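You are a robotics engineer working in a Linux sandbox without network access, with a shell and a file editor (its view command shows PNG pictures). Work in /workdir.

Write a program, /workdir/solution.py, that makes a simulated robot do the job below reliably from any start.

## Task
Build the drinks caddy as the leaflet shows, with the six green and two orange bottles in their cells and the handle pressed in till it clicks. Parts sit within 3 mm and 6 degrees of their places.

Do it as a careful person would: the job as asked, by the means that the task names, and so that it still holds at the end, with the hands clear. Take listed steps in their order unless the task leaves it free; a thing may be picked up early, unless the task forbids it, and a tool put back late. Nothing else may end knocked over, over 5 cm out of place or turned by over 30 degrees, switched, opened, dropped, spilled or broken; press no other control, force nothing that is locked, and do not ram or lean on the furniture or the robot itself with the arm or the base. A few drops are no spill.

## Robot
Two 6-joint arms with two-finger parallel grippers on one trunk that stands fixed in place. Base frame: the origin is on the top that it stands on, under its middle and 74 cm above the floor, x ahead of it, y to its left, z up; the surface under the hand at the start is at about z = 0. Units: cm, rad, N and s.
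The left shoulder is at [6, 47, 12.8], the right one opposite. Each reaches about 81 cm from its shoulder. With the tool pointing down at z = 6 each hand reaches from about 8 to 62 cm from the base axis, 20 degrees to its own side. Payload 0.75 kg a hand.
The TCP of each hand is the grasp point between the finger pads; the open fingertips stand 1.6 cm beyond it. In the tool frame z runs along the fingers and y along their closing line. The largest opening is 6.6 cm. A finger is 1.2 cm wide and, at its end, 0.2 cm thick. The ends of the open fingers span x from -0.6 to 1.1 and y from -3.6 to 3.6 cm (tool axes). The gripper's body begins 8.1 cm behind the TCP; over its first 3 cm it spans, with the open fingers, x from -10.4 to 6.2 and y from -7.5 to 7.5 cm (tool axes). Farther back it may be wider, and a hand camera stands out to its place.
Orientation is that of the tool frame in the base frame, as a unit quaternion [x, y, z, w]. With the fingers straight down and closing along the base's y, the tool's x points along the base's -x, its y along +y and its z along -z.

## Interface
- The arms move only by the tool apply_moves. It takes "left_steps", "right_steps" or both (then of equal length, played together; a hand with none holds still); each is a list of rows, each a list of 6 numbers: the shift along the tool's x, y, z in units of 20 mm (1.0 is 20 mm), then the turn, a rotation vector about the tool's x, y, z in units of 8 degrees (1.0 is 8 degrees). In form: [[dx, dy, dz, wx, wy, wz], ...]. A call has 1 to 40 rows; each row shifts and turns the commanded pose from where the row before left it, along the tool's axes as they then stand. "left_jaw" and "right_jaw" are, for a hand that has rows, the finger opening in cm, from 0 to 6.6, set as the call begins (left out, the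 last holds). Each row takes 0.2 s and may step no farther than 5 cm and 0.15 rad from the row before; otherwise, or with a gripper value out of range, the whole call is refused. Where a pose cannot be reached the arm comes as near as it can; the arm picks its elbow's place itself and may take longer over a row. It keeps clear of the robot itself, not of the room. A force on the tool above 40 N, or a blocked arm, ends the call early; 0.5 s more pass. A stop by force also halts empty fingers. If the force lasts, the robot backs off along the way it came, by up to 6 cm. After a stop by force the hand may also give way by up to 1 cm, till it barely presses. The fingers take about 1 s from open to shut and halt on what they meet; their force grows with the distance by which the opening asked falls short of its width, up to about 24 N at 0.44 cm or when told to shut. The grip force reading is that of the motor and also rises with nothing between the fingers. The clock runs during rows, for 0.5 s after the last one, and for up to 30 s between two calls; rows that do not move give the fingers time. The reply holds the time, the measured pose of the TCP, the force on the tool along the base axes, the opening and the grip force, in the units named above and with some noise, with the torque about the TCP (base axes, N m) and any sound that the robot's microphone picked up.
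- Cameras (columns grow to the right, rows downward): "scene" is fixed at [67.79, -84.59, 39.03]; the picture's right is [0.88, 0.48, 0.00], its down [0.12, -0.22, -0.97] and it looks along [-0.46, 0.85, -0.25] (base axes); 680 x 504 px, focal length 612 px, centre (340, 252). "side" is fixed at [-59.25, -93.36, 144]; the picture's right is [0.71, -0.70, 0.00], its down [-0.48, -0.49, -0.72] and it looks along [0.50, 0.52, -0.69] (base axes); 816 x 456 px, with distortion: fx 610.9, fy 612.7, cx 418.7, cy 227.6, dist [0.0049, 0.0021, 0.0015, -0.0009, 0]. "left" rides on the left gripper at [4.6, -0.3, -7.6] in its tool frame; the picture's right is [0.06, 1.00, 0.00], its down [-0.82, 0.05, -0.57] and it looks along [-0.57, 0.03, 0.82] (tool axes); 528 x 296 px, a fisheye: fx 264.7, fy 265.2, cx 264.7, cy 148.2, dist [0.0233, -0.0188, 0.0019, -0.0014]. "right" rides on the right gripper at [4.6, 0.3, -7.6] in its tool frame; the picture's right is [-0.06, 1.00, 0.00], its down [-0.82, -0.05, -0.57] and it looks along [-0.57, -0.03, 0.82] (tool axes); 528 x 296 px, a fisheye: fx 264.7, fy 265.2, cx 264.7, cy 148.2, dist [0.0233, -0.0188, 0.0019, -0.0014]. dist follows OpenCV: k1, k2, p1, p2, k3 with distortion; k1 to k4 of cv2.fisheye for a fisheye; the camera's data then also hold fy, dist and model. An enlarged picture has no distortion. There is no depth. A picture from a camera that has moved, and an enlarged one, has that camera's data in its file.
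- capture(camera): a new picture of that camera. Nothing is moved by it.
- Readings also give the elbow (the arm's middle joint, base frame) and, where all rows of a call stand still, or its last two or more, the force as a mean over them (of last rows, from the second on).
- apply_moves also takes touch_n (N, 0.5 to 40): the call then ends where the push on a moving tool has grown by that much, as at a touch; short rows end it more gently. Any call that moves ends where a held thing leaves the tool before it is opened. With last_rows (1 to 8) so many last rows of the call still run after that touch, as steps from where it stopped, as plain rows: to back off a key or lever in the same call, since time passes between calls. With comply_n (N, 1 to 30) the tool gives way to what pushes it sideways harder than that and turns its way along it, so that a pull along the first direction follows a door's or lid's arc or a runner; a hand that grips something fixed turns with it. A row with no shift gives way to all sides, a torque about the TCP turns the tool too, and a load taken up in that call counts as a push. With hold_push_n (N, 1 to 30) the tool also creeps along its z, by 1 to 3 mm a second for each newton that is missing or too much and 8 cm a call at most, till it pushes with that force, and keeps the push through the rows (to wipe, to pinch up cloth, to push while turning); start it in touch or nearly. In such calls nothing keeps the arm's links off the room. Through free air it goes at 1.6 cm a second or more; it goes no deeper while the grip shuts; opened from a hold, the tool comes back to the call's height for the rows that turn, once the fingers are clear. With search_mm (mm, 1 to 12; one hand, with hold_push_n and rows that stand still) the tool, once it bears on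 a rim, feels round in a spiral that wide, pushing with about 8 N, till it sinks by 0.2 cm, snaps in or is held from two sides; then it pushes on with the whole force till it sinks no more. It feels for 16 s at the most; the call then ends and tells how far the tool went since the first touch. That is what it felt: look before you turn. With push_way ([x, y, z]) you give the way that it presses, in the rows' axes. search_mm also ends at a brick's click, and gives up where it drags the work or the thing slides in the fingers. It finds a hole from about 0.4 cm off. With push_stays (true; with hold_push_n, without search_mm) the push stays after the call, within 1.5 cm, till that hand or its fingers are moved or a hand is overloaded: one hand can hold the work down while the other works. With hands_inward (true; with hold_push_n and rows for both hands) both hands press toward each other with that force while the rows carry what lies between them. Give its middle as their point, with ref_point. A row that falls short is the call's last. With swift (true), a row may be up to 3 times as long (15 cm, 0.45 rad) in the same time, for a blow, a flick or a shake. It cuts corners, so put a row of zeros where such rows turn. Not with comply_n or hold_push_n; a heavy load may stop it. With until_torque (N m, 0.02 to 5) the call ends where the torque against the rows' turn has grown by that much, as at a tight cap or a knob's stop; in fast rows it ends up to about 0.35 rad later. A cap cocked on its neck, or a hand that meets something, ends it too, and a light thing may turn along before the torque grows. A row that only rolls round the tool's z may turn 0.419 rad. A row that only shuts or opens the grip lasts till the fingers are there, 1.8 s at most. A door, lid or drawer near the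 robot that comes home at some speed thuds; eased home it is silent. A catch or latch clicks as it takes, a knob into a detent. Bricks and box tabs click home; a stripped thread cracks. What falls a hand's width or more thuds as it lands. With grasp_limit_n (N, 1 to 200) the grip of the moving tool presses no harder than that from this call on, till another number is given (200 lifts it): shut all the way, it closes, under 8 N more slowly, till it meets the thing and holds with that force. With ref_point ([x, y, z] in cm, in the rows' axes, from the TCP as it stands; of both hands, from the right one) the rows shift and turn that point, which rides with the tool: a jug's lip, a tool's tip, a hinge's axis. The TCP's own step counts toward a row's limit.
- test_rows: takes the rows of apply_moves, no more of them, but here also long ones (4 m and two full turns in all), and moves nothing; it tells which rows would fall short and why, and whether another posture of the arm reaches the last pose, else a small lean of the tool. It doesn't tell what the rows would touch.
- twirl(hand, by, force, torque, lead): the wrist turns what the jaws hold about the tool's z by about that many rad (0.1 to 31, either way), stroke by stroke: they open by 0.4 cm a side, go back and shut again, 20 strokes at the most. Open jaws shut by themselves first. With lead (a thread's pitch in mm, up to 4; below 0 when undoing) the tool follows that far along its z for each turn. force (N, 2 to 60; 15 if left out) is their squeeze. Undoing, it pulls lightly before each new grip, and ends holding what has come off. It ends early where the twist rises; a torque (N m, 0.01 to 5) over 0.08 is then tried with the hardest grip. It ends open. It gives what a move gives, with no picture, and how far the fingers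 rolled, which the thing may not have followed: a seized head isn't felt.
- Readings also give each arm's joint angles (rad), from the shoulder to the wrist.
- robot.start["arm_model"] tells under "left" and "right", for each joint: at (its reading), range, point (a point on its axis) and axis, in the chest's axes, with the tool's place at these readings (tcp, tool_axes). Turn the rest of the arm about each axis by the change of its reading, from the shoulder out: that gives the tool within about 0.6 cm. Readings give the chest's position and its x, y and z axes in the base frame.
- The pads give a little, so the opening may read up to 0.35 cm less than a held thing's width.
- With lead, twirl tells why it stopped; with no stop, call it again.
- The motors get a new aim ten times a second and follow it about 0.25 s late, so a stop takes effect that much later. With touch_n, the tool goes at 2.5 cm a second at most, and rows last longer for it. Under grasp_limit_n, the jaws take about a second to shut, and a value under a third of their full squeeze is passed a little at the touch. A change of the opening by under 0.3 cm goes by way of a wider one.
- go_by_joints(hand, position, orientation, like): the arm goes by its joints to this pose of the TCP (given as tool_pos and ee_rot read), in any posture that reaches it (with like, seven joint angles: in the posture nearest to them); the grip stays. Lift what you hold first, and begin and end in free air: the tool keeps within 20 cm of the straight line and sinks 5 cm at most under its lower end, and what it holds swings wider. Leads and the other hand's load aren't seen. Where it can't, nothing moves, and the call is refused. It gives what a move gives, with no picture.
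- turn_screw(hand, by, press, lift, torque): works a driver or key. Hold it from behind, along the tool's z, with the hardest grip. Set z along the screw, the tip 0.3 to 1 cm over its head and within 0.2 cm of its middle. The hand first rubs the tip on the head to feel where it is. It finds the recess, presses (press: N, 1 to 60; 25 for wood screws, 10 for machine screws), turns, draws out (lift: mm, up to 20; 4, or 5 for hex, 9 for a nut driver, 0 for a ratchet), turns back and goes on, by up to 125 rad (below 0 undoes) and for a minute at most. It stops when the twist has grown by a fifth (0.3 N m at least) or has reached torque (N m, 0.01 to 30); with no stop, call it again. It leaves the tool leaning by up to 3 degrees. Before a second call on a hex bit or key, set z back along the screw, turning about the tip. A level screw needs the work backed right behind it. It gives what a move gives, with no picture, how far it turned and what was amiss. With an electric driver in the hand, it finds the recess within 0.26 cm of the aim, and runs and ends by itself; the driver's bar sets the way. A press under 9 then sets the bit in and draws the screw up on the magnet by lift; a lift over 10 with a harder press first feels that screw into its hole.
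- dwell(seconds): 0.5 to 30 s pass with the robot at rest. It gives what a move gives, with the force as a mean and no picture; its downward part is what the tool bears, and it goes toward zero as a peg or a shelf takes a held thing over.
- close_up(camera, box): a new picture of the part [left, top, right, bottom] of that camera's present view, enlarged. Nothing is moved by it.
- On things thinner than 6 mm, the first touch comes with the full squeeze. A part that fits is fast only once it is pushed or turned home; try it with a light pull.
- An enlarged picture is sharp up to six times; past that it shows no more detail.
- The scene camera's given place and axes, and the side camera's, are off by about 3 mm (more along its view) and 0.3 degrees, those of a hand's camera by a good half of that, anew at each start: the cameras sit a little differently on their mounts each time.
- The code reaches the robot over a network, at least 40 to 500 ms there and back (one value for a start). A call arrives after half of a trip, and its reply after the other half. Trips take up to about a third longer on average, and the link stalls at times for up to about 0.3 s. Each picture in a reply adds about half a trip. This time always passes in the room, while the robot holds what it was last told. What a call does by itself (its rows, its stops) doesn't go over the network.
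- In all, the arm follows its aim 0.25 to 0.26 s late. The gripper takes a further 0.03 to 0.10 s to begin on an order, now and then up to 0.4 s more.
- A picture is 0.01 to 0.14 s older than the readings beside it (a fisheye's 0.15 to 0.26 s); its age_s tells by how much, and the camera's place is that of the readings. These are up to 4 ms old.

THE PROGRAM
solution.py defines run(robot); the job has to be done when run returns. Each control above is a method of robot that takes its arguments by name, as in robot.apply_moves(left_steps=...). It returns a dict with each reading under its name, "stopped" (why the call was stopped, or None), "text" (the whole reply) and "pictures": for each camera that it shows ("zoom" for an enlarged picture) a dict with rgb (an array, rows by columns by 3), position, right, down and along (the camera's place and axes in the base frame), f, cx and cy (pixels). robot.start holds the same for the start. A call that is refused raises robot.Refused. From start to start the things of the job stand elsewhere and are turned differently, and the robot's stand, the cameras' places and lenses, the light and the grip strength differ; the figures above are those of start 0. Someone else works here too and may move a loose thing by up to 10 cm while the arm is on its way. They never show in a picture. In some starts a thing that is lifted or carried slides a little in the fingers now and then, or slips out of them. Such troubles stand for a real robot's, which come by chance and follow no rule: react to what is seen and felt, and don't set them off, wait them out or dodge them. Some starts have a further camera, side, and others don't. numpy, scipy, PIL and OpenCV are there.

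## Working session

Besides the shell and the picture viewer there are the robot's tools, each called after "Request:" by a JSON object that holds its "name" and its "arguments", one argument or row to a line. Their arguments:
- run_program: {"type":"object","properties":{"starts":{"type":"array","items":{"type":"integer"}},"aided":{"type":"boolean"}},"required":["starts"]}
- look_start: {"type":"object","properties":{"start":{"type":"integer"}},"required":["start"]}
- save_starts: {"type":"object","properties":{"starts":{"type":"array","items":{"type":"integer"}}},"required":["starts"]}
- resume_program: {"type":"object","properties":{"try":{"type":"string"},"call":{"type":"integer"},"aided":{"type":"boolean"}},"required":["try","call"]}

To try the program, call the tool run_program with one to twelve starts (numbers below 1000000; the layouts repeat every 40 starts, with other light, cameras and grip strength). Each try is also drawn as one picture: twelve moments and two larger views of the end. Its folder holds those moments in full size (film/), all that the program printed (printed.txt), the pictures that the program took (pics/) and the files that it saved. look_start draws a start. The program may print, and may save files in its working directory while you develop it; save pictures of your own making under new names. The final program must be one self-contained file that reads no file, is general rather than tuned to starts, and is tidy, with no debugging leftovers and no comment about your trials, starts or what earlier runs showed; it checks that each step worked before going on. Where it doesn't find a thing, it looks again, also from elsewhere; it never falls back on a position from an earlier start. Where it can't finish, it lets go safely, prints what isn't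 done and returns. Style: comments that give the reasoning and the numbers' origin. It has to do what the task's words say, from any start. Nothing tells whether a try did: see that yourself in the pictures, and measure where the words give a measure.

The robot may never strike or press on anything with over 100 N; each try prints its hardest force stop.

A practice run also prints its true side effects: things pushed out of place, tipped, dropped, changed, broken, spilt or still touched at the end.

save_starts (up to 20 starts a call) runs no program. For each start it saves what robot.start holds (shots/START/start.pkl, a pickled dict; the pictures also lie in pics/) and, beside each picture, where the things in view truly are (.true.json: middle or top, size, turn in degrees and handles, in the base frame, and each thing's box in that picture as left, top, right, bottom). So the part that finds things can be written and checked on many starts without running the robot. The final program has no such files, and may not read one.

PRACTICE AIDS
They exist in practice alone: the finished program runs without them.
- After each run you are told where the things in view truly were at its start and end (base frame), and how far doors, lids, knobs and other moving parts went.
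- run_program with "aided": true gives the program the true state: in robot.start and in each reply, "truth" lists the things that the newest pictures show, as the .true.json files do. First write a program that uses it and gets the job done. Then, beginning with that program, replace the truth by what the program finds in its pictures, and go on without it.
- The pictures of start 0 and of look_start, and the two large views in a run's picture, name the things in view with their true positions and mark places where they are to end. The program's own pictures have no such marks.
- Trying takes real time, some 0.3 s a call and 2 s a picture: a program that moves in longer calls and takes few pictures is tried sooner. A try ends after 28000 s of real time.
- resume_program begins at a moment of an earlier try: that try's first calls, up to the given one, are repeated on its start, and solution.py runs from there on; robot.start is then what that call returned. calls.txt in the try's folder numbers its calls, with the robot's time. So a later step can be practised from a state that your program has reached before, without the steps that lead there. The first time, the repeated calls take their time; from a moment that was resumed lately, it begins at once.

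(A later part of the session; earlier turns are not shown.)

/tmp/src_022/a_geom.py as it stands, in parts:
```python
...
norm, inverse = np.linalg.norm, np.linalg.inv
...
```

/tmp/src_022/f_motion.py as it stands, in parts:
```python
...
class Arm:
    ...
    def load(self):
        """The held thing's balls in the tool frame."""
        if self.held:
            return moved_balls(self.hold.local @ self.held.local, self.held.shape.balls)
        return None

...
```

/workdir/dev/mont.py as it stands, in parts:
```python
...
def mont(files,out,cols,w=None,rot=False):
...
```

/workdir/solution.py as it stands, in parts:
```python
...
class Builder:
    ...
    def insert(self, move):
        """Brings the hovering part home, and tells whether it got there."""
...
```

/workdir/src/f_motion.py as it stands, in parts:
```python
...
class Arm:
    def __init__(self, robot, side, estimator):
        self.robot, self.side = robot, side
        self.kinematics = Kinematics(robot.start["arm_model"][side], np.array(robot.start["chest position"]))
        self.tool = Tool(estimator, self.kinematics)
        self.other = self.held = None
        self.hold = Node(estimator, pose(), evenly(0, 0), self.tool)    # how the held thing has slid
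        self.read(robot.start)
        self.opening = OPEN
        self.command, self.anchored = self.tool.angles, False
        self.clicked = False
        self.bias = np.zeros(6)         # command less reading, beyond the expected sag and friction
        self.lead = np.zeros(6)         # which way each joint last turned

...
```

```bash
cd /workdir && cat src/j_build.py
```

```text
# --------------------------------------------------------------------------
# The job
# --------------------------------------------------------------------------

# Where a hand looks round from, above everything on the table: distance from its shoulder, and the
# bearings of the arm and of the camera toward the middle. Each round looks from other places.
SURVEY_HEIGHT = 34
ROUNDS = (((38, 55, 30), (27, 80, 75), (24, 40, 30), (11, 0, 80), (11, 0, 35), (11, 0, -5)),
          ((24, 10, 15), (36, 15, 70), (37, 45, 110), (36, 70, 20), (22, 75, -15), (13, 30, 55)))
PARKED = (11, 0, 35)
LIFT = 2.2                      # how far a part is lifted clear of its seat before it is carried off
CONTACT = 7.0                   # N upward; in free air, friction alone reads up to about 3
SEATED = 0.35                   # a part that is no higher than this over its seat is let go
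BARRED = 50.0                   # added to the cost of a grip that the robot would refuse, so that it comes last
SETBACKS = 7                    # how many things may go wrong in a row before the job is given up


def raised_posture(arm, reach, waist, bearing):
    inward = -np.sign(arm.kinematics.shoulder[1]) * DEG
    place = turn(inward * waist * Z) @ (reach, 0, SURVEY_HEIGHT - arm.kinematics.shoulder[2])
    return arm.kinematics.solve(pose(place, pointing(inward * bearing, 0.0)))


def sits_well(part):
    """Whether a part is within the task's 3 mm and 6 degrees of its seat."""
    miss = apply(part.local, part.shape.middle) - apply(part.seat.local, part.shape.middle)
    return norm(miss) < 0.3 and part.local[2, 2] > np.cos(6 * DEG)


class Builder:
    def __init__(self, robot):
        self.world = World(robot)
        self.steps = []
        self.setbacks, self.fewest_undone = 0, np.inf   # setbacks count from the last progress
        self.under_way = []                             # the moves that have been begun, the latest last
        self.visits = collections.Counter()             # how often each part has been set down

    # ---- looking

    def survey(self, posts):
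        """Views from the fixed cameras, and from each free hand at each of the posts."""
        world, shots = self.world, []

        def capture(camera):
            picture = world.robot.capture(camera=camera.name)["pictures"][camera.name]
            camera.learn_tint(picture)
            shots.append((picture, camera, [arm.tool.angles for arm in world.arms]))

        for arm in world.arms:
            for post in () if arm.held else posts:
                with contextlib.suppress(Trouble):
                    self.raise_to(arm, post)
                    capture(world.cameras[arm.side])
            self.park()
        for camera in world.fixed_cameras if posts else world.cameras.values():
            capture(camera)
        return [View(*shot) for shot in shots]

    def look_round(self, views):
        """Adds to some views till it is sure where everything is: a glance, then looks from more and more places."""
        world = self.world
        glance = self.setbacks % 3 > 0                  # not at the start, nor while things keep going wrong
        for posts in ((),) * glance + ROUNDS:
            views = views + self.survey(posts)
            confirm(world, views, world.free_standing())
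            find_missing(world, views)
            if self.steps:
                find_fallen(world, views, anywhere=bool(posts))
            self.record('survey')  #DEV
            if not world.missing():
                return

    def record(self, what):  #DEV
        keep('state', what, [(t.name, t.known, t.pose) for t in self.world.things], {n: c.pose for n, c in self.world.cameras.items()}, self.world.robot_balls())  #DEV

    def views_of(self, points, fixed=True):
        """Enlarged views of some points, by the hands' cameras and perhaps the fixed ones."""
        views = [self.world.shoot(camera, points) for camera in self.world.cameras.values() if fixed or camera.arm]
        return [view for view in views if view]

    def check_scene(self, move):
        """Just before a grip: is the part still there, and everything else?"""
        world, part = self.world, move.part
        views = [world.shoot(camera, part.points() if camera.arm is move.arm else None)
                 for camera in world.cameras.values() if camera.arm is not move.arm.other]
        views = [view for view in views if view]
        # A thing that is hard to see from here must not hold up the job over and over.
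        insist(world, views, world.free_standing() if self.setbacks < 2 else [part.parent or part])
        if part.parent:
            track(world, views, part, part, (evenly(0.03, 0.003), evenly(0.6, 0.06)))
        self.record('before ' + part.name)  #DEV

    def check_part(self, move, nudge, fixed=True):
        """Measures the part, held or let go, against its seat's holder, which may have been nudged so far."""
        world, part, holders = self.world, move.part, [move.seat.holder] * bool(move.seat.holder)
        views = self.views_of(np.vstack([part.points()] + [holder.points()[::6] for holder in holders]), fixed)
        insist(world, views, holders, nudge)
        if move.arm.held:
            seen = track(world, views, part, move.arm.hold, (gripped(0.05, 0.01), gripped(0.6, 0.1), gripped(1.5, 0.3)))
        else:
            seen = track(world, views, part, part, (standing(0.15, 0.003), evenly(0.8, 0.08)))
        self.record(('load ' if move.arm.held else 'after ') + part.name)  #DEV
        note('  miss', self.miss(move), 'hold', twist_of(move.arm.hold.local) / evenly(1, DEG))  #DEV
        return seen

    def miss(self, move):  #DEV
        return twist_of(inverse(move.over_seat(0)) @ move.part.pose) / evenly(1, DEG)  #DEV

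    # ---- getting about

    def travel(self, arm, goal):
        if not arm.reaches(goal, -0.6 * JOINT_SLACK):
            raise Trouble("the %s arm can't reach that far" % arm.side)
        if not arm.anchored:
            arm.anchor()
        length = effort(arm.tool.angles, goal)
        if length > 0.3:
            vias = route(self.world, arm, goal)
            if not vias:
                raise Trouble("there is no free way for the %s arm" % arm.side)
            arm.follow(vias, BRISK if length > 15 else CAREFUL)

    def travel_to_any(self, arm, goals):
        for goal in goals[:-1]:
            with contextlib.suppress(Trouble):
                return self.travel(arm, goal)
        self.travel(arm, goals[-1])

    def raise_to(self, arm, post):
        arm.opening = OPEN
        self.travel(arm, raised_posture(arm, *post))

    def park(self):
        """Draws back the free hands, the higher one first."""
        for arm in sorted(self.world.arms, key=lambda arm: -arm.tool.pose[2, 3]):
            with contextlib.suppress(Trouble):
                if not arm.held and effort(arm.tool.angles, raised_posture(arm, *PARKED)) > 3:
                    self.raise_to(arm, PARKED)

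    def watch(self, move):
        """Posts the other hand where its camera will see the part over its seat."""
        world, watcher, holder = self.world, move.arm.other, move.seat.holder or self.world.caddy
        groups = [apply(move.over_seat(move.seat.depth + HOVER), move.part.shape.balls[:, :3]), holder.points()[::6]]
        watcher.opening = OPEN
        self.travel_to_any(watcher, [*lookouts(world, watcher, groups, move.busy(), [move.part, holder])[:4],
                                     raised_posture(watcher, *PARKED)])

    def make_way(self, move):
        """Takes the other hand, with what it holds, well clear of a move."""
        world, arm = self.world, move.arm.other
        postures = postures_near(arm, arm.tool.angles, 300, 40, np.random.default_rng(0))
        room = world.gaps(arm.balls(postures, load=arm.load()), np.vstack(move.busy()) + (0, 0, 0, 3), [arm.held]).min(1)
        self.travel_to_any(arm, postures[np.argsort(effort(postures, arm.tool.angles) - 20 * room)[:4]])

    # ---- one move

    def take(self, move):
        arm, part = move.arm, move.part
        arm.opening = part.handling.opening
        self.under_way.append(move)
        for _ in range(3):
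            self.travel(arm, arm.solve(move.grip_pose() @ BACK_OFF))
            self.check_scene(move)
            if norm((move.grip_pose() @ BACK_OFF - arm.tool.pose)[:3, 3]) < 1.2:
                break
        arm.settle(move.grip_pose() @ BACK_OFF, 0.35, tries=2)
        arm.glide(move.grip_pose() @ pose(-2.8 * Z))
        arm.glide(move.grip_pose())
        arm.settle(move.grip_pose(), 0.15)
        # The pads centre the part along their closing line; the rest of the miss stays in the hold.
        slid = twist_of(inverse(arm.tool.pose) @ move.grip_pose()) * (1, 0, 1, 0, 1, 0)
        arm.set_jaws(0.0)
        note('grip', part.name, arm.width, slid, twist_of(inverse(arm.tool.pose) @ move.grip_pose()))  #DEV
        if not arm.grips(part):
            arm.set_jaws(part.handling.opening)
            arm.glide(arm.tool.pose @ BACK_OFF)
            part.lose([move.origin])
            raise Trouble("the fingers missed the " + part.name)
        arm.take_hold(part, move.grip, twist_pose(slid))
        arm.glide(shifted(arm.tool.pose, (move.origin.depth + LIFT) * Z))

    def bring(self, move):
        """Carries the part to its seat, and stops for a look while it is still above what the holder holds."""
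        arm, hover = move.arm, move.seat.depth + HOVER
        top = max([hover] + [2 * part.shape.half[2] + 1.7 for part in self.world.contents(move.seat.holder)])
        goals = arm.solve(arm.holding_at(move.over_seat(np.linspace(top, hover, 5))))
        room = self.world.gaps(arm.balls(goals), arm.other.balls()[0], [move.part]).min(1)
        fit = arm.reaches(goals, 0.03) & (room > 1.5)
        self.travel(arm, goals[fit.argmax() if fit.any() else -1])

    def line_up(self, move, nudge):
        """Looks and moves till the part hovers over its seat."""
        for first in (True, False, False):
            if not self.check_part(move, nudge if first else 0.01, fixed=first) and first:
                raise Trouble("the %s doesn't show in the fingers" % move.part.name)
            hover = move.over_seat(move.seat.depth + HOVER)
            if np.abs(move.part.points() - apply(hover, move.part.shape.balls[:, :3])).max() < 1.0:
                break
            self.travel(move.arm, move.arm.solve(move.arm.holding_at(hover)))

    def lower(self, move, height, sway=False, free=False):
        """Lowers the held part to a height over its seat, and tells whether it got there unhindered."""
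        arm = move.arm
        if sway:
            heights = np.linspace(move.height(), height, move.handling.sway_rows + 1)[1:]
            arm.play(arm.sway(arm.solve(arm.holding_at(move.over_seat(heights)))), free)
        else:
            arm.glide(arm.holding_at(move.over_seat(height)), SLOW, free)
        note('  lower', height, self.miss(move), arm.force)  #DEV
        return move.height() - height < 1.0 and arm.force[2] < CONTACT

    def descend(self, move):
        """Lowers the part into its seat in short steps, till it is down or something holds it up."""
        arm, part, depth = move.arm, move.part, move.seat.depth
        for height in (depth + 2.0, depth + 1.1, depth + 0.4):
            self.lower(move, height, free=True)
        # The slots have less play than the arm has error, so the part sways till it is past every rim.
        mouth = np.arange(depth - 0.5, max(min(depth, RIM - FLOOR) - 1.7, 0.3), -0.8)
        if not all(self.lower(move, height, sway=True) for height in mouth):
            return
        if part not in self.world.bottles:
            # A long part that catches at one end pivots in the fingers, with too little force to be felt.
            self.check_part(move, 0.1, fixed=False)
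            if part.pose[:3, 2] @ move.seat.pose[:3, 2] < np.cos(3 * DEG):
                return
        if not all(self.lower(move, height) for height in np.arange(0.4, move.height() - 0.4, 1.1)[::-1]):
            return
        if part in self.world.bottles or not move.seat.holder:
            arm.settle(arm.holding_at(move.over_seat(0.35)), 0.12, tries=2)     # a cell has 2 mm of play each way
        for height in (0.0, -0.3, -0.6, -0.9):
            if not self.lower(move, height) or move.height() < 0.12:
                return

    def press_home(self, move):
        """Presses the handle in; its catches take at 5 to 15 N, and 10 N after the click make sure of both."""
        arm = move.arm
        with contextlib.suppress(Trouble):
            for depth in np.arange(0.5, 3.8, 0.4):
                if arm.force[2] > (10 if arm.clicked else 25):
                    break
                self.lower(move, -depth)
            self.lower(move, max(move.height(), 0.0))
        return arm.clicked

    def insert(self, move):
        """Brings the hovering part home, and tells whether it got there."""
        move.arm.clicked = False
        self.descend(move)
        if move.height() > SEATED:
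            self.check_part(move, 0.1, fixed=False)     # it may be down all the same, having slid in the fingers
        if move.part is self.world.handle and move.seat.holder is self.world.caddy:
            return (move.arm.clicked or move.height() < 2 * SEATED) and self.press_home(move)
        return move.height() < SEATED

    def deliver(self, move):
        arm, part = move.arm, move.part
        self.bring(move)
        for attempt in range(3):
            self.line_up(move, 0.2 if attempt else 0.03)
            if self.insert(move):
                break
            note('JAM', part.name)  #DEV
            arm.glide(shifted(arm.tool.pose, (move.seat.depth + HOVER - move.height()) * Z))
        else:
            raise Trouble("the %s won't go in" % part.name)
        arm.set_jaws(part.handling.opening)
        arm.held = None
        part.put_in(move.seat, move.leaving_turn)
        if move.seat is not move.origin:
            part.shunned.clear()
        self.visits[part, move.seat] += 1
        arm.glide(arm.tool.pose @ BACK_OFF)
        self.under_way.pop()
        self.check_part(move, 0.2)

    # ---- when something has gone wrong

    def withdraw(self, move):
        """Frees a hand from where it got stuck: with its load straight up, without it back along the fingers."""
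        arm = move.arm
        if arm.held and not arm.grips(arm.held):
            arm.held.lose([move.origin, move.seat])
            arm.held = None
        if arm.held:
            arm.glide(shifted(arm.tool.pose, max(0.5, FLOOR + PLATE_HEIGHT + 1 - arm.held.points()[:, 2].min()) * Z))
        else:
            arm.set_jaws(move.handling.opening)
            if self.world.gaps(arm.balls(), NO_BALLS).min() < 1.5:
                arm.glide(arm.tool.pose @ BACK_OFF)

    def recover(self):
        """Gets clear, looks round, and sets down the parts that are still held."""
        for move in self.under_way:
            with contextlib.suppress(Trouble):
                self.withdraw(move)
        self.under_way = [move for move in self.under_way if move.arm.held]
        views = [view for part in self.world.missing() for seat in part.near_seats
                 for view in self.views_of(apply(seat.pose, part.shape.balls[:, :3]))]
        self.park()
        self.look_round(views)
        while self.under_way:
            self.under_way[-1] = move = self.onward(self.under_way[-1])
            if not move.arm.other.held:
                self.watch(move)
            self.deliver(move)
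        if self.world.missing():
            raise Trouble("the %s can't be found" % self.world.missing()[0].name)

    def onward(self, move):
        """How to go on with a part in hand: to its seat once more, and after that back to where it came from."""
        held = np.where(np.arange(len(move.handling.grips)) == move.choice, 0, np.inf)
        for seat in (move.origin, move.seat) if move.resumed else (move.seat, move.origin):
            onward = Move(move.arm, move.part, seat, (held, [pose()] * len(held)),
                          grip_costs(self.world, move.arm, move.part, seat))
            onward.origin, onward.resumed = move.origin, True
            if np.isfinite(onward.cost) and (not seat.holder or seat.holder.known):
                return onward
        raise Trouble("there is nowhere to put the " + move.part.name)

    def let_go(self, arm):
        """The last resort: lowers the load till something bears it, and opens."""
        with contextlib.suppress(Trouble):
            for _ in range(int(arm.held.points()[:, 2].min()) + 1):
                if arm.force[2] < CONTACT:
                    arm.glide(shifted(arm.tool.pose, -Z), SLOW, free=False)
        arm.set_jaws(arm.held.handling.opening)
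        arm.held.put(arm.held.pose, evenly(0, 0))
        arm.held = None
        arm.glide(arm.tool.pose @ BACK_OFF)

    # ---- the whole

    def plan_steps(self):
        """The leaflet's steps, each with its parts and their seats; the orange bottles fill the pair of cells at one end."""
        world, caddy = self.world, self.world.caddy
        end = 1 if caddy.pose[1, 0] < 0 else -1         # the caddy's ends are alike; the right one is nearer the bottles
        cells = [Seat(caddy, pose((end * x * PITCH, y * PITCH, FLOOR)), PLATE_HEIGHT)
                 for x in (-1.5, -0.5, 0.5, 1.5) for y in (-0.5, 0.5)]
        return [([world.long], [Seat(caddy, pose(FLOOR * Z), RIM - FLOOR)]),
                (world.shorts, [Seat(caddy, flat_pose(x, 0, np.pi / 2, FLOOR), RIM - FLOOR) for x in (-PITCH, 0, PITCH)]),
                (world.greens, cells[:6]), (world.oranges, cells[6:]),
                ([world.handle], [Seat(caddy, pose(SOCKET_FLOOR * Z), SOCKET_TOP - SOCKET_FLOOR)])]

    def next_move(self):
        """The next move of the first step that isn't done; None once all are."""
        for parts, seats in self.steps:
            seated = [part for part in parts if part.seat in seats]
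            for part in seated:
                # The handle has clicked, so it is home and locked.
                if not sits_well(part) and part is not self.world.handle and self.visits[part, part.seat] < 3:
                    return choose_move(self.world, [part], [part.seat], [])
            if len(seated) < len(parts):
                free = [seat for seat in seats if all(part.seat is not seat for part in seated)]
                return choose_move(self.world, [part for part in parts if part not in seated], free, seated)
        return None

    def allowed(self, move):
        """Near its own base, the robot keeps more distance than the hand needs, so it is asked about both ends."""
        arm = move.arm
        for tool in (move.grip_pose(), move.over_seat(0) @ move.grip):
            outward = (apply(tool, [0 * Z, -arm.kinematics.hand * Z]) - arm.kinematics.shoulder) * (1, 1, 0)
            if norm(outward, axis=1).min() < 23:
                if arm.opening != move.handling.opening:
                    arm.set_jaws(move.handling.opening)
                if arm.guarded(shifted(tool, -0.3 * unit(outward[0]))):
                    return False
        return True

    def has_way(self, move):
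        """Whether the part, once lifted, can be carried to its seat; this is played through in the model alone."""
        world, arm, before = self.world, move.arm, self.world.estimator.snapshot()
        arm.tool.read(arm.solve(shifted(move.grip_pose(), (move.origin.depth + LIFT) * Z)))
        arm.other.tool.read(raised_posture(arm.other, *PARKED))
        arm.take_hold(move.part, move.grip)
        if move.aside:
            move.aside.part.put(pose(), evenly(0, 0), arm.other.tool)
        way = route(world, arm, arm.solve(arm.holding_at(move.over_seat(move.seat.depth + HOVER))))
        world.estimator.restore(before)
        arm.held = None
        return bool(way)

    def carry_out(self, move):
        first = move.aside or move
        self.watch(first)
        self.take(first)
        if move.aside:
            self.park()
            self.make_way(move)
            self.take(move)
            self.deliver(move)
            self.watch(first)
        self.deliver(first)

    def work(self):
        self.steps, detours = self.steps or self.plan_steps(), 0
        for move in iter(self.next_move, None):
            note('MOVE', move.part.name, move.arm.side, move.cost, move.part.pose[:2, 3], move.seat.pose[:2, 3], move.grip[:3, 3], move.grip[:3, 2], bool(move.aside))  #DEV
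            if move.cost < BARRED and not self.allowed(move):
                move.shun(BARRED, 0)
            elif move.cost < BARRED and not self.has_way(move):
                move.shun(EASY, np.pi)
            else:
                self.carry_out(move)
                detours += 1
            if len(self.undone()) < self.fewest_undone:
                self.setbacks, detours, self.fewest_undone = 0, 0, len(self.undone())
            if detours > 5:
                raise Trouble("the %s gets no nearer to its place" % move.part.name)

    def build(self):
        while self.setbacks < SETBACKS:
            try:
                self.recover()
                self.work()
                break
            except (Trouble, self.world.robot.Refused) as trouble:
                print("Setback:", trouble)
                self.setbacks += 1
                note('TROUBLE', trouble)  #DEV
                for move in self.under_way[-1:]:
                    move.shun(1.5 * self.setbacks, 15 * DEG)    # another time, the part is gripped from another direction
        for arm in self.world.arms:
            with contextlib.suppress(Trouble):
                if arm.held:
                    self.let_go(arm)
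        self.park()

    def undone(self):
        """The names of the parts that aren't in their places."""
        seats = [seat for _, step_seats in self.steps for seat in step_seats]
        return [thing.name for thing in self.world.things if thing.handlings and not (thing.seat in seats and sits_well(thing))]


def run(robot):
    builder = Builder(robot)
    builder.build()
    undone = builder.undone()
    print("Not in place: " + ", ".join(undone) if undone else "The caddy is built.")
```

```bash
cd /workdir && ls runs/022_start247 runs/022_start247/film | head -40; for r in runs/022_*; do echo "$r: $(grep -c . $r/printed.txt) $(grep -h 'Setback' $r/printed.txt | cut -c1-90 | tr '\n' '|') $(tail -1 $r/calls.txt | cut -c1-60)"; done; awk 'length>120' src/*.py | grep -v '#DEV' | wc -l; python3 -m pyflakes --version; cat dev/log.py | head -60
```

```text
runs/022_start247:
calls.txt
film
film.png
kept.pkl
log.pkl
notes.txt
pics
printed.txt
solution.py

runs/022_start247/film:
00_0s.png
01_57s.png
02_106s.png
03_179s.png
04_256s.png
05_370s.png
06_470s.png
07_606s.png
08_676s.png
09_803s.png
10_887s.png
11_1029s.png
runs/022_start204: 1  500 1022.6 s apply_moves
runs/022_start231: 2 Setback: the left arm stopped: stopped in row 9 (left hand): the held thing left the tool;| 542 1169.7 s apply_moves
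runs/022_start241: 1  481 980.7 s apply_moves
runs/022_start243: 1  516 1050.6 s apply_moves
runs/022_start245: 1  487 1021.7 s apply_moves
runs/022_start247: 2 Setback: the right arm stopped: stopped in row 7 (right hand): the held thing left the too| 515 1028.8 s apply_moves
runs/022_start248: 2 Setback: the right arm stopped: stopped in row 7 (right hand): the held thing left the too| 554 1079.6 s apply_moves
runs/022_start249: 1  492 1280.0 s apply_moves
runs/022_start251: 1  525 1151.2 s apply_moves
runs/022_start253: 2 Setback: the right arm stopped: stopped in row 8 (right hand): the held thing left the too| 541 1078.7 s apply_moves
runs/022_start255: 1  491 1079.0 s apply_moves
runs/022_start256: 1  537 1150.8 s apply_moves
13
import pickle as _pickle,time as _time
_notes=[];_kept=[];_robot=None
def note(*a):
    with np.printoptions(precision=2,suppress=True,linewidth=200):
        _notes.append('[%d] '%(len(_robot.log)-1 if _robot else 0)+' '.join('%.2f'%x if isinstance(x,(float,np.floating)) else str(x) for x in a))
def keep(*a): _kept.append((len(_robot.log)-1 if _robot else 0,)+a)
class Logged:
    """Development only: records every call and reply."""
    def __init__(s,robot):
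        s._r=robot;s.start=robot.start;s.Refused=robot.Refused;s.log=[('start',{},s._slim(robot.start))]
    def _slim(s,r):
        r=dict(r);r['pictures']={k:{a:b for a,b in v.items() if a!='rgb'} for k,v in r.get('pictures',{}).items()};return r
    def __getattr__(s,n):
        def f(**k):
            t=_time.time();r=getattr(s._r,n)(**k);s.log.append((n,k,dict(s._slim(r),wall=(t,_time.time()))));return r
        return f
    def save(s):
        _pickle.dump(s.log,open('log.pkl','wb'));_pickle.dump(_kept,open('kept.pkl','wb'));open('notes.txt','w').write('\n'.join(_notes)+'\n')
python3.13: No module named pyflakes
```

View /workdir/runs/022_start247/film.png

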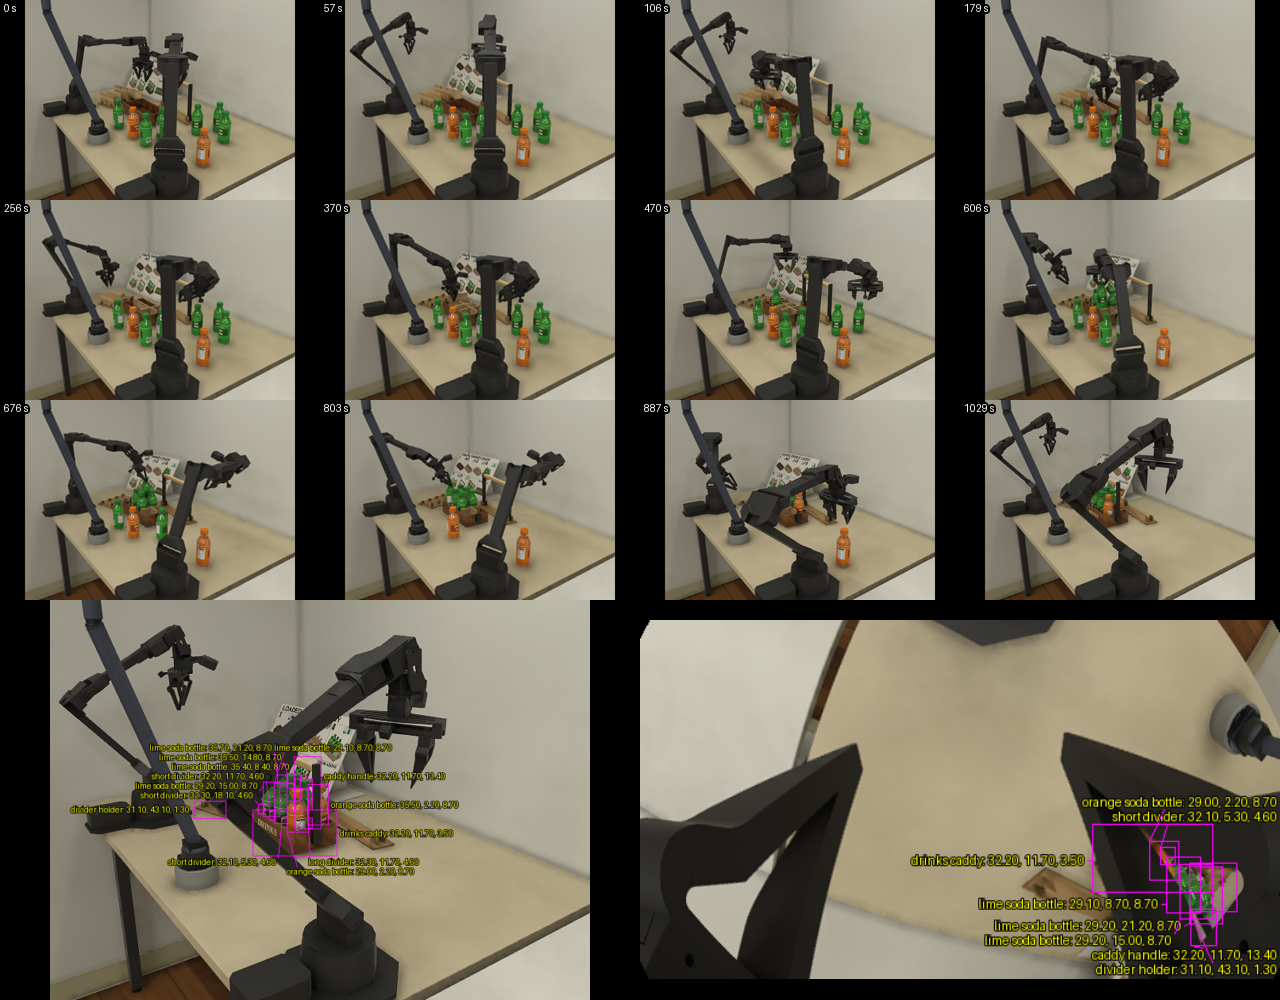

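```bash
cd /workdir && for r in runs/022_*; do echo "== $r"; grep -E 'JAM|TROUBLE|GONE|STOP' $r/notes.txt | cut -c1-150; done; grep -n '' src/*.py | awk -F: '{l=$0; sub(/^[^:]*:[^:]*:/,"",l); if (length(l)>120 && l !~ /#DEV/) print $1":"$2": "length(l)}'
```

```text
== runs/022_start204
== runs/022_start231
[352] STOP ['t: 746.8', "left joints allow a turn about the tool's z of: [3.142, -2.793]", 'stopped in row 9 (left hand): the held thing left the tool
[352] TROUBLE the left arm stopped: stopped in row 9 (left hand): the held thing left the tool; the commanded pose is now the measured one
== runs/022_start241
== runs/022_start243
== runs/022_start245
== runs/022_start247
[249] STOP ['t: 540.6', "right joints allow a turn about the tool's z of: [3.142, -2.967]", 'stopped in row 7 (right hand): the held thing left the to
[249] TROUBLE the right arm stopped: stopped in row 7 (right hand): the held thing left the tool; the commanded pose is now the measured one
== runs/022_start248
[440] STOP ['t: 869.5', "right joints allow a turn about the tool's z of: [2.094, -4.014]", 'stopped in row 7 (right hand): the held thing left the to
[440] TROUBLE the right arm stopped: stopped in row 7 (right hand): the held thing left the tool; the commanded pose is now the measured one
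== runs/022_start249
== runs/022_start251
== runs/022_start253
[169] STOP ['t: 376.4', "right joints allow a turn about the tool's z of: [4.712, -1.396]", 'stopped in row 8 (right hand): the held thing left the to
[169] TROUBLE the right arm stopped: stopped in row 8 (right hand): the held thing left the tool; the commanded pose is now the measured one
== runs/022_start255
== runs/022_start256
src/g_world.py:121: 123
src/i_plan.py:105: 125
src/i_plan.py:162: 122
src/i_plan.py:242: 121
src/i_plan.py:289: 127
src/i_plan.py:298: 123
src/i_plan.py:308: 126
src/j_build.py:154: 121
src/j_build.py:336: 125
src/j_build.py:338: 121
src/j_build.py:342: 122
src/j_build.py:423: 122
src/j_build.py:433: 128
```

```bash
cd /workdir; ls view | head -50; ls shots | wc -l; ls dev
```

```text
a.png
b.png
c.png
cal_006_start0.png
cal_006_start10.png
cal_006_start9.png
d.png
layouts0.png
layouts1.png
m.png
scenes0.png
scenes1.png
40
base0.py
bfit.py
bottleprof.py
build.py
bundle.py
bview.py
cal1.py
cal2.py
cal3.py
cal4.py
cal_006_start0.pkl
cal_006_start10.pkl
cal_006_start9.pkl
colstat.py
common.py
det.py
dims.py
dims2.py
ed.py
evc.py
events.py
evs.py
f6.py
fall.py
fallsim.py
fr.py
ground.py
holds.py
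jfit.py
jl.py
jreg.py
jump.py
lay.py
log.py
mkinject.py
mont.py
moved.py
mstat.py
ov.py
pics.py
plan_view.py
plansim.py
ps.sh
reach.py
refind.py
replay.py
rp.sh
slips.py
states.py
surv.py
t1.py
t2.py
t3.py
t4.py
t5.py
x_probe.py
x_survey.py
```

View /workdir/start0/pics/000_side.png

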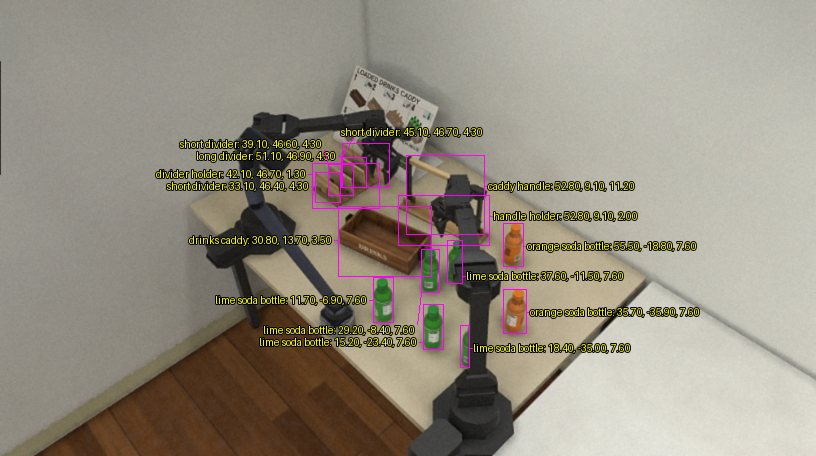

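```bash
cd /workdir; ls runs | head -8; ls runs/001_start0/pics runs/002_start0/pics 2>/dev/null | head -50; cat shots/0/pics/*scene*.true.json 2>/dev/null | head -c 900; ls shots/0 shots/0/pics
```

```text
002_start1
005_start0
006_start0
006_start10
006_start9
010_start42
010_start44
010_start46
{"time_s": 0.0, "things": [{"name": "drinks caddy", "centre": [30.8, 13.7, 3.5], "size": [29.4, 13.8, 7.0], "yaw": 104.0, "tilt": 0, "foot_top_z": [0.0, 7.0], "box": [372, 261, 462, 349]}, {"name": "long divider", "centre": [51.1, 46.9, 4.3], "size": [24.9, 0.6, 7.0], "yaw": -89.0, "tilt": 0, "foot_top_z": [0.8, 7.8], "box": [555, 239, 576, 299]}, {"name": "short divider", "centre": [33.1, 46.4, 4.3], "size": [12.1, 0.6, 7.0], "yaw": -89.0, "tilt": 0, "foot_top_z": [0.8, 7.8], "box": [472, 236, 490, 279]}, {"name": "short divider", "centre": [39.1, 46.6, 4.3], "size": [12.1, 0.6, 7.0], "yaw": -89.0, "tilt": 0, "foot_top_z": [0.8, 7.8], "box": [500, 239, 516, 282]}, {"name": "short divider", "centre": [45.1, 46.7, 4.3], "size": [12.1, 0.6, 7.0], "yaw": -89.0, "tilt": 0, "foot_top_z": [0.8, 7.8], "box": [529, 246, 538, 286]}, {"name": "lime soda bottle", "centre": [37.6, -11.5, 7.6], "sizeshots/0:
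pics
start.pkl

shots/0/pics:
000_left.json
000_left.png
000_left.true.json
000_right.json
000_right.png
000_right.true.json
000_scene.json
000_scene.png
000_scene.true.json
000_side.json
000_side.png
000_side.true.json
```

```bash
cd /workdir && ls runs/002_start1/pics | grep png | head -40; cat dev/mont.py; python3 - <<'E'
import json,glob
for s in range(40):
    for f in sorted(glob.glob(f'shots/{s}/pics/*.true.json')):
        t=[x for x in json.load(open(f))['things'] if x['name']=='drinks caddy']
        if t: print(s,t[0]['yaw'],end='; ');break
E
```

```text
000_left.png
000_right.png
000_scene.png
000_side.png
import cv2,numpy as np,sys,os
def mont(files,out,cols,w=None,rot=False):
    ims=[cv2.imread(f) if isinstance(f,str) else f for f in files]
    if rot: ims=[np.ascontiguousarray(i[::-1,::-1]) for i in ims]
    if w: ims=[cv2.resize(i,(w,int(i.shape[0]*w/i.shape[1])),interpolation=cv2.INTER_AREA if w<i.shape[1] else cv2.INTER_CUBIC) for i in ims]
    H=max(i.shape[0] for i in ims);W=max(i.shape[1] for i in ims)
    rows=(len(ims)+cols-1)//cols
    hs=[max(i.shape[0] for i in ims[r*cols:r*cols+cols]) for r in range(rows)]
    o=np.zeros((sum(hs),W*cols,3),np.uint8)
    for k,i in enumerate(ims):
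        y=sum(hs[:k//cols]);x=k%cols*W
        o[y:y+i.shape[0],x:x+i.shape[1]]=i
        if isinstance(files[k],str): cv2.putText(o,os.path.basename(files[k])[:-4],(x+3,y+12),0,0.4,(0,255,255),1)
    cv2.imwrite(out,o)
if __name__=='__main__':
    mont(sys.argv[4:],sys.argv[1],int(sys.argv[2]),int(sys.argv[3]) or None)
0 104.0; 1 -88.0; 2 -89.0; 3 -4.0; 4 -80.0; 5 -87.0; 6 -92.0; 7 -91.0; 8 92.0; 9 92.0; 10 -16.0; 11 -10.0; 12 -12.0; 13 -63.0; 14 -87.0; 15 -96.0; 16 -99.0; 17 -173.0; 18 157.0; 19 134.0; 20 126.0; 21 -111.0; 22 102.0; 23 -94.0; 24 -95.0; 25 -91.0; 26 101.0; 27 -36.0; 28 -13.0; 29 -78.0; 30 60.0; 31 -13.0; 32 179.0; 33 -74.0; 34 -115.0; 35 -179.0; 36 -154.0; 37 -150.0; 38 -162.0; 39 -177.0; 
```

```bash
cd /workdir && python3 - <<'E'
import json,glob,cv2,numpy as np,sys,os
sys.path.insert(0,'dev')
from mont import mont
ims=[]
for s in range(40):
    f=f'shots/{s}/pics/000_side.true.json'
    if not os.path.exists(f): continue
    t=[x for x in json.load(open(f))['things'] if x['name']=='drinks caddy']
    if not t or not 60<abs(t[0]['yaw'])<120: continue
    b=t[0]['box'];im=cv2.imread(f.replace('.true.json','.png'))
    cx,cy=(b[0]+b[2])//2,(b[1]+b[3])//2
    c=cv2.resize(im[cy-45:cy+45,cx-60:cx+60],None,fx=2.5,fy=2.5,interpolation=cv2.INTER_CUBIC)
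    cv2.putText(c,'%d yaw %d'%(s,t[0]['yaw']),(3,14),0,0.5,(0,255,255),1);ims.append(c)
mont(ims[:12],'view/a.png',4)
print(len(ims))
E
ls pics | head; ls runs/005_start0/pics | grep -c png; cat runs/002_start1/solution.py | head -30
```

```text
22
35cat: runs/002_start1/solution.py: No such file or directory
```

View /workdir/view/a.png

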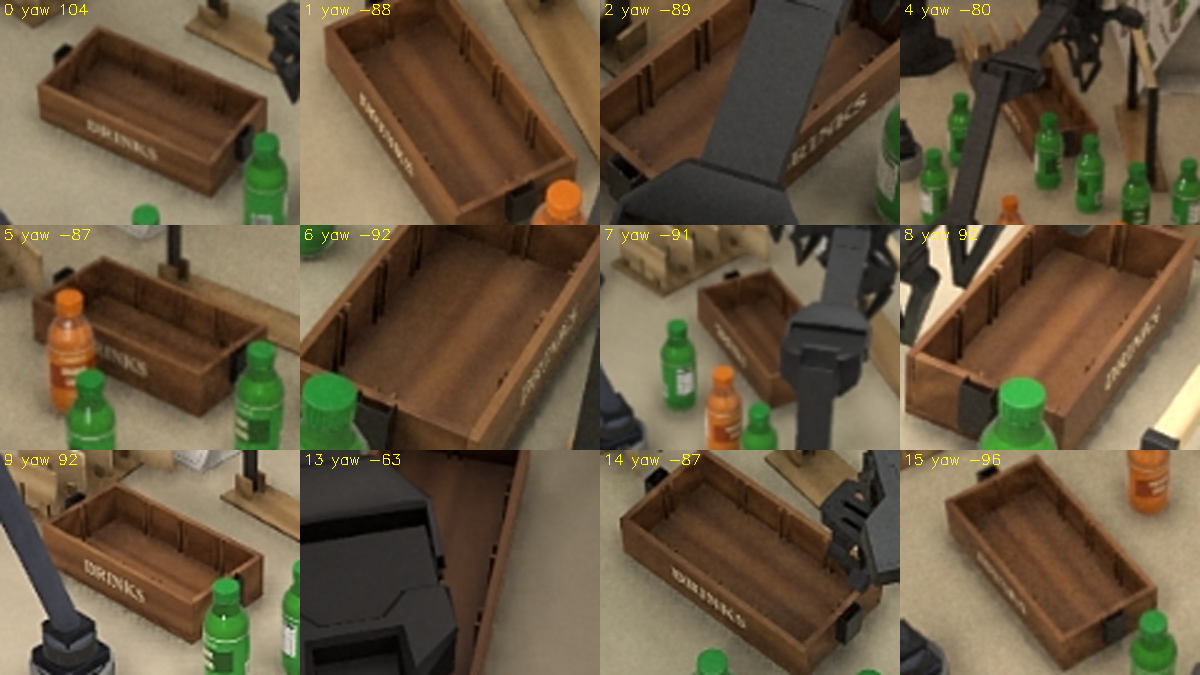

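```bash
cd /workdir && python3 - <<'E'
import json,glob,cv2,numpy as np,sys,os
sys.path.insert(0,'dev')
from mont import mont
# rectify every start's leaflet onto one reference by features
names=set()
for f in glob.glob('shots/*/pics/*.true.json'):
    names|={x['name'] for x in json.load(open(f))['things']}
print(names)
ims=[]
for s in range(40):
    best=None
    for cam in('scene','side'):
        f=f'shots/{s}/pics/000_{cam}.json'
        if not os.path.exists(f): continue
        j=json.load(open(f));im=cv2.imread(f[:-4]+'png')
        R=np.array([j['right'],j['down'],j['along']]);p=R@(np.array([62,44,13])-j['position'])
        u=j['f']*p[:2]/p[2]+[j['cx'],j['cy']];r=int(j['f']*28/p[2])
        d=np.array(j['position'])-[62,44,13];face=d@[-0.81,0,0.59]/np.linalg.norm(d)
        if 20<u[0]<im.shape[1]-20 and 20<u[1]<im.shape[0]-20 and (best is None or face*r>best[0]):
            best=(face*r,cv2.resize(cv2.getRectSubPix(im,(2*r,2*r),tuple(map(float,u))),(300,300),interpolation=cv2.INTER_CUBIC),s)
    if best: ims.append(best)
ims.sort(key=lambda b:-b[0])
for b in ims: cv2.putText(b[1],str(b[2]),(3,14),0,0.5,(0,255,255),1)
mont([b[1] for b in ims[:12]],'view/a.png',4)
E
```

```text
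{'short divider', 'lime soda bottle', 'long divider', 'drinks caddy', 'orange soda bottle', 'divider holder', 'handle holder', 'caddy handle', 'caddy leaflet'}
```

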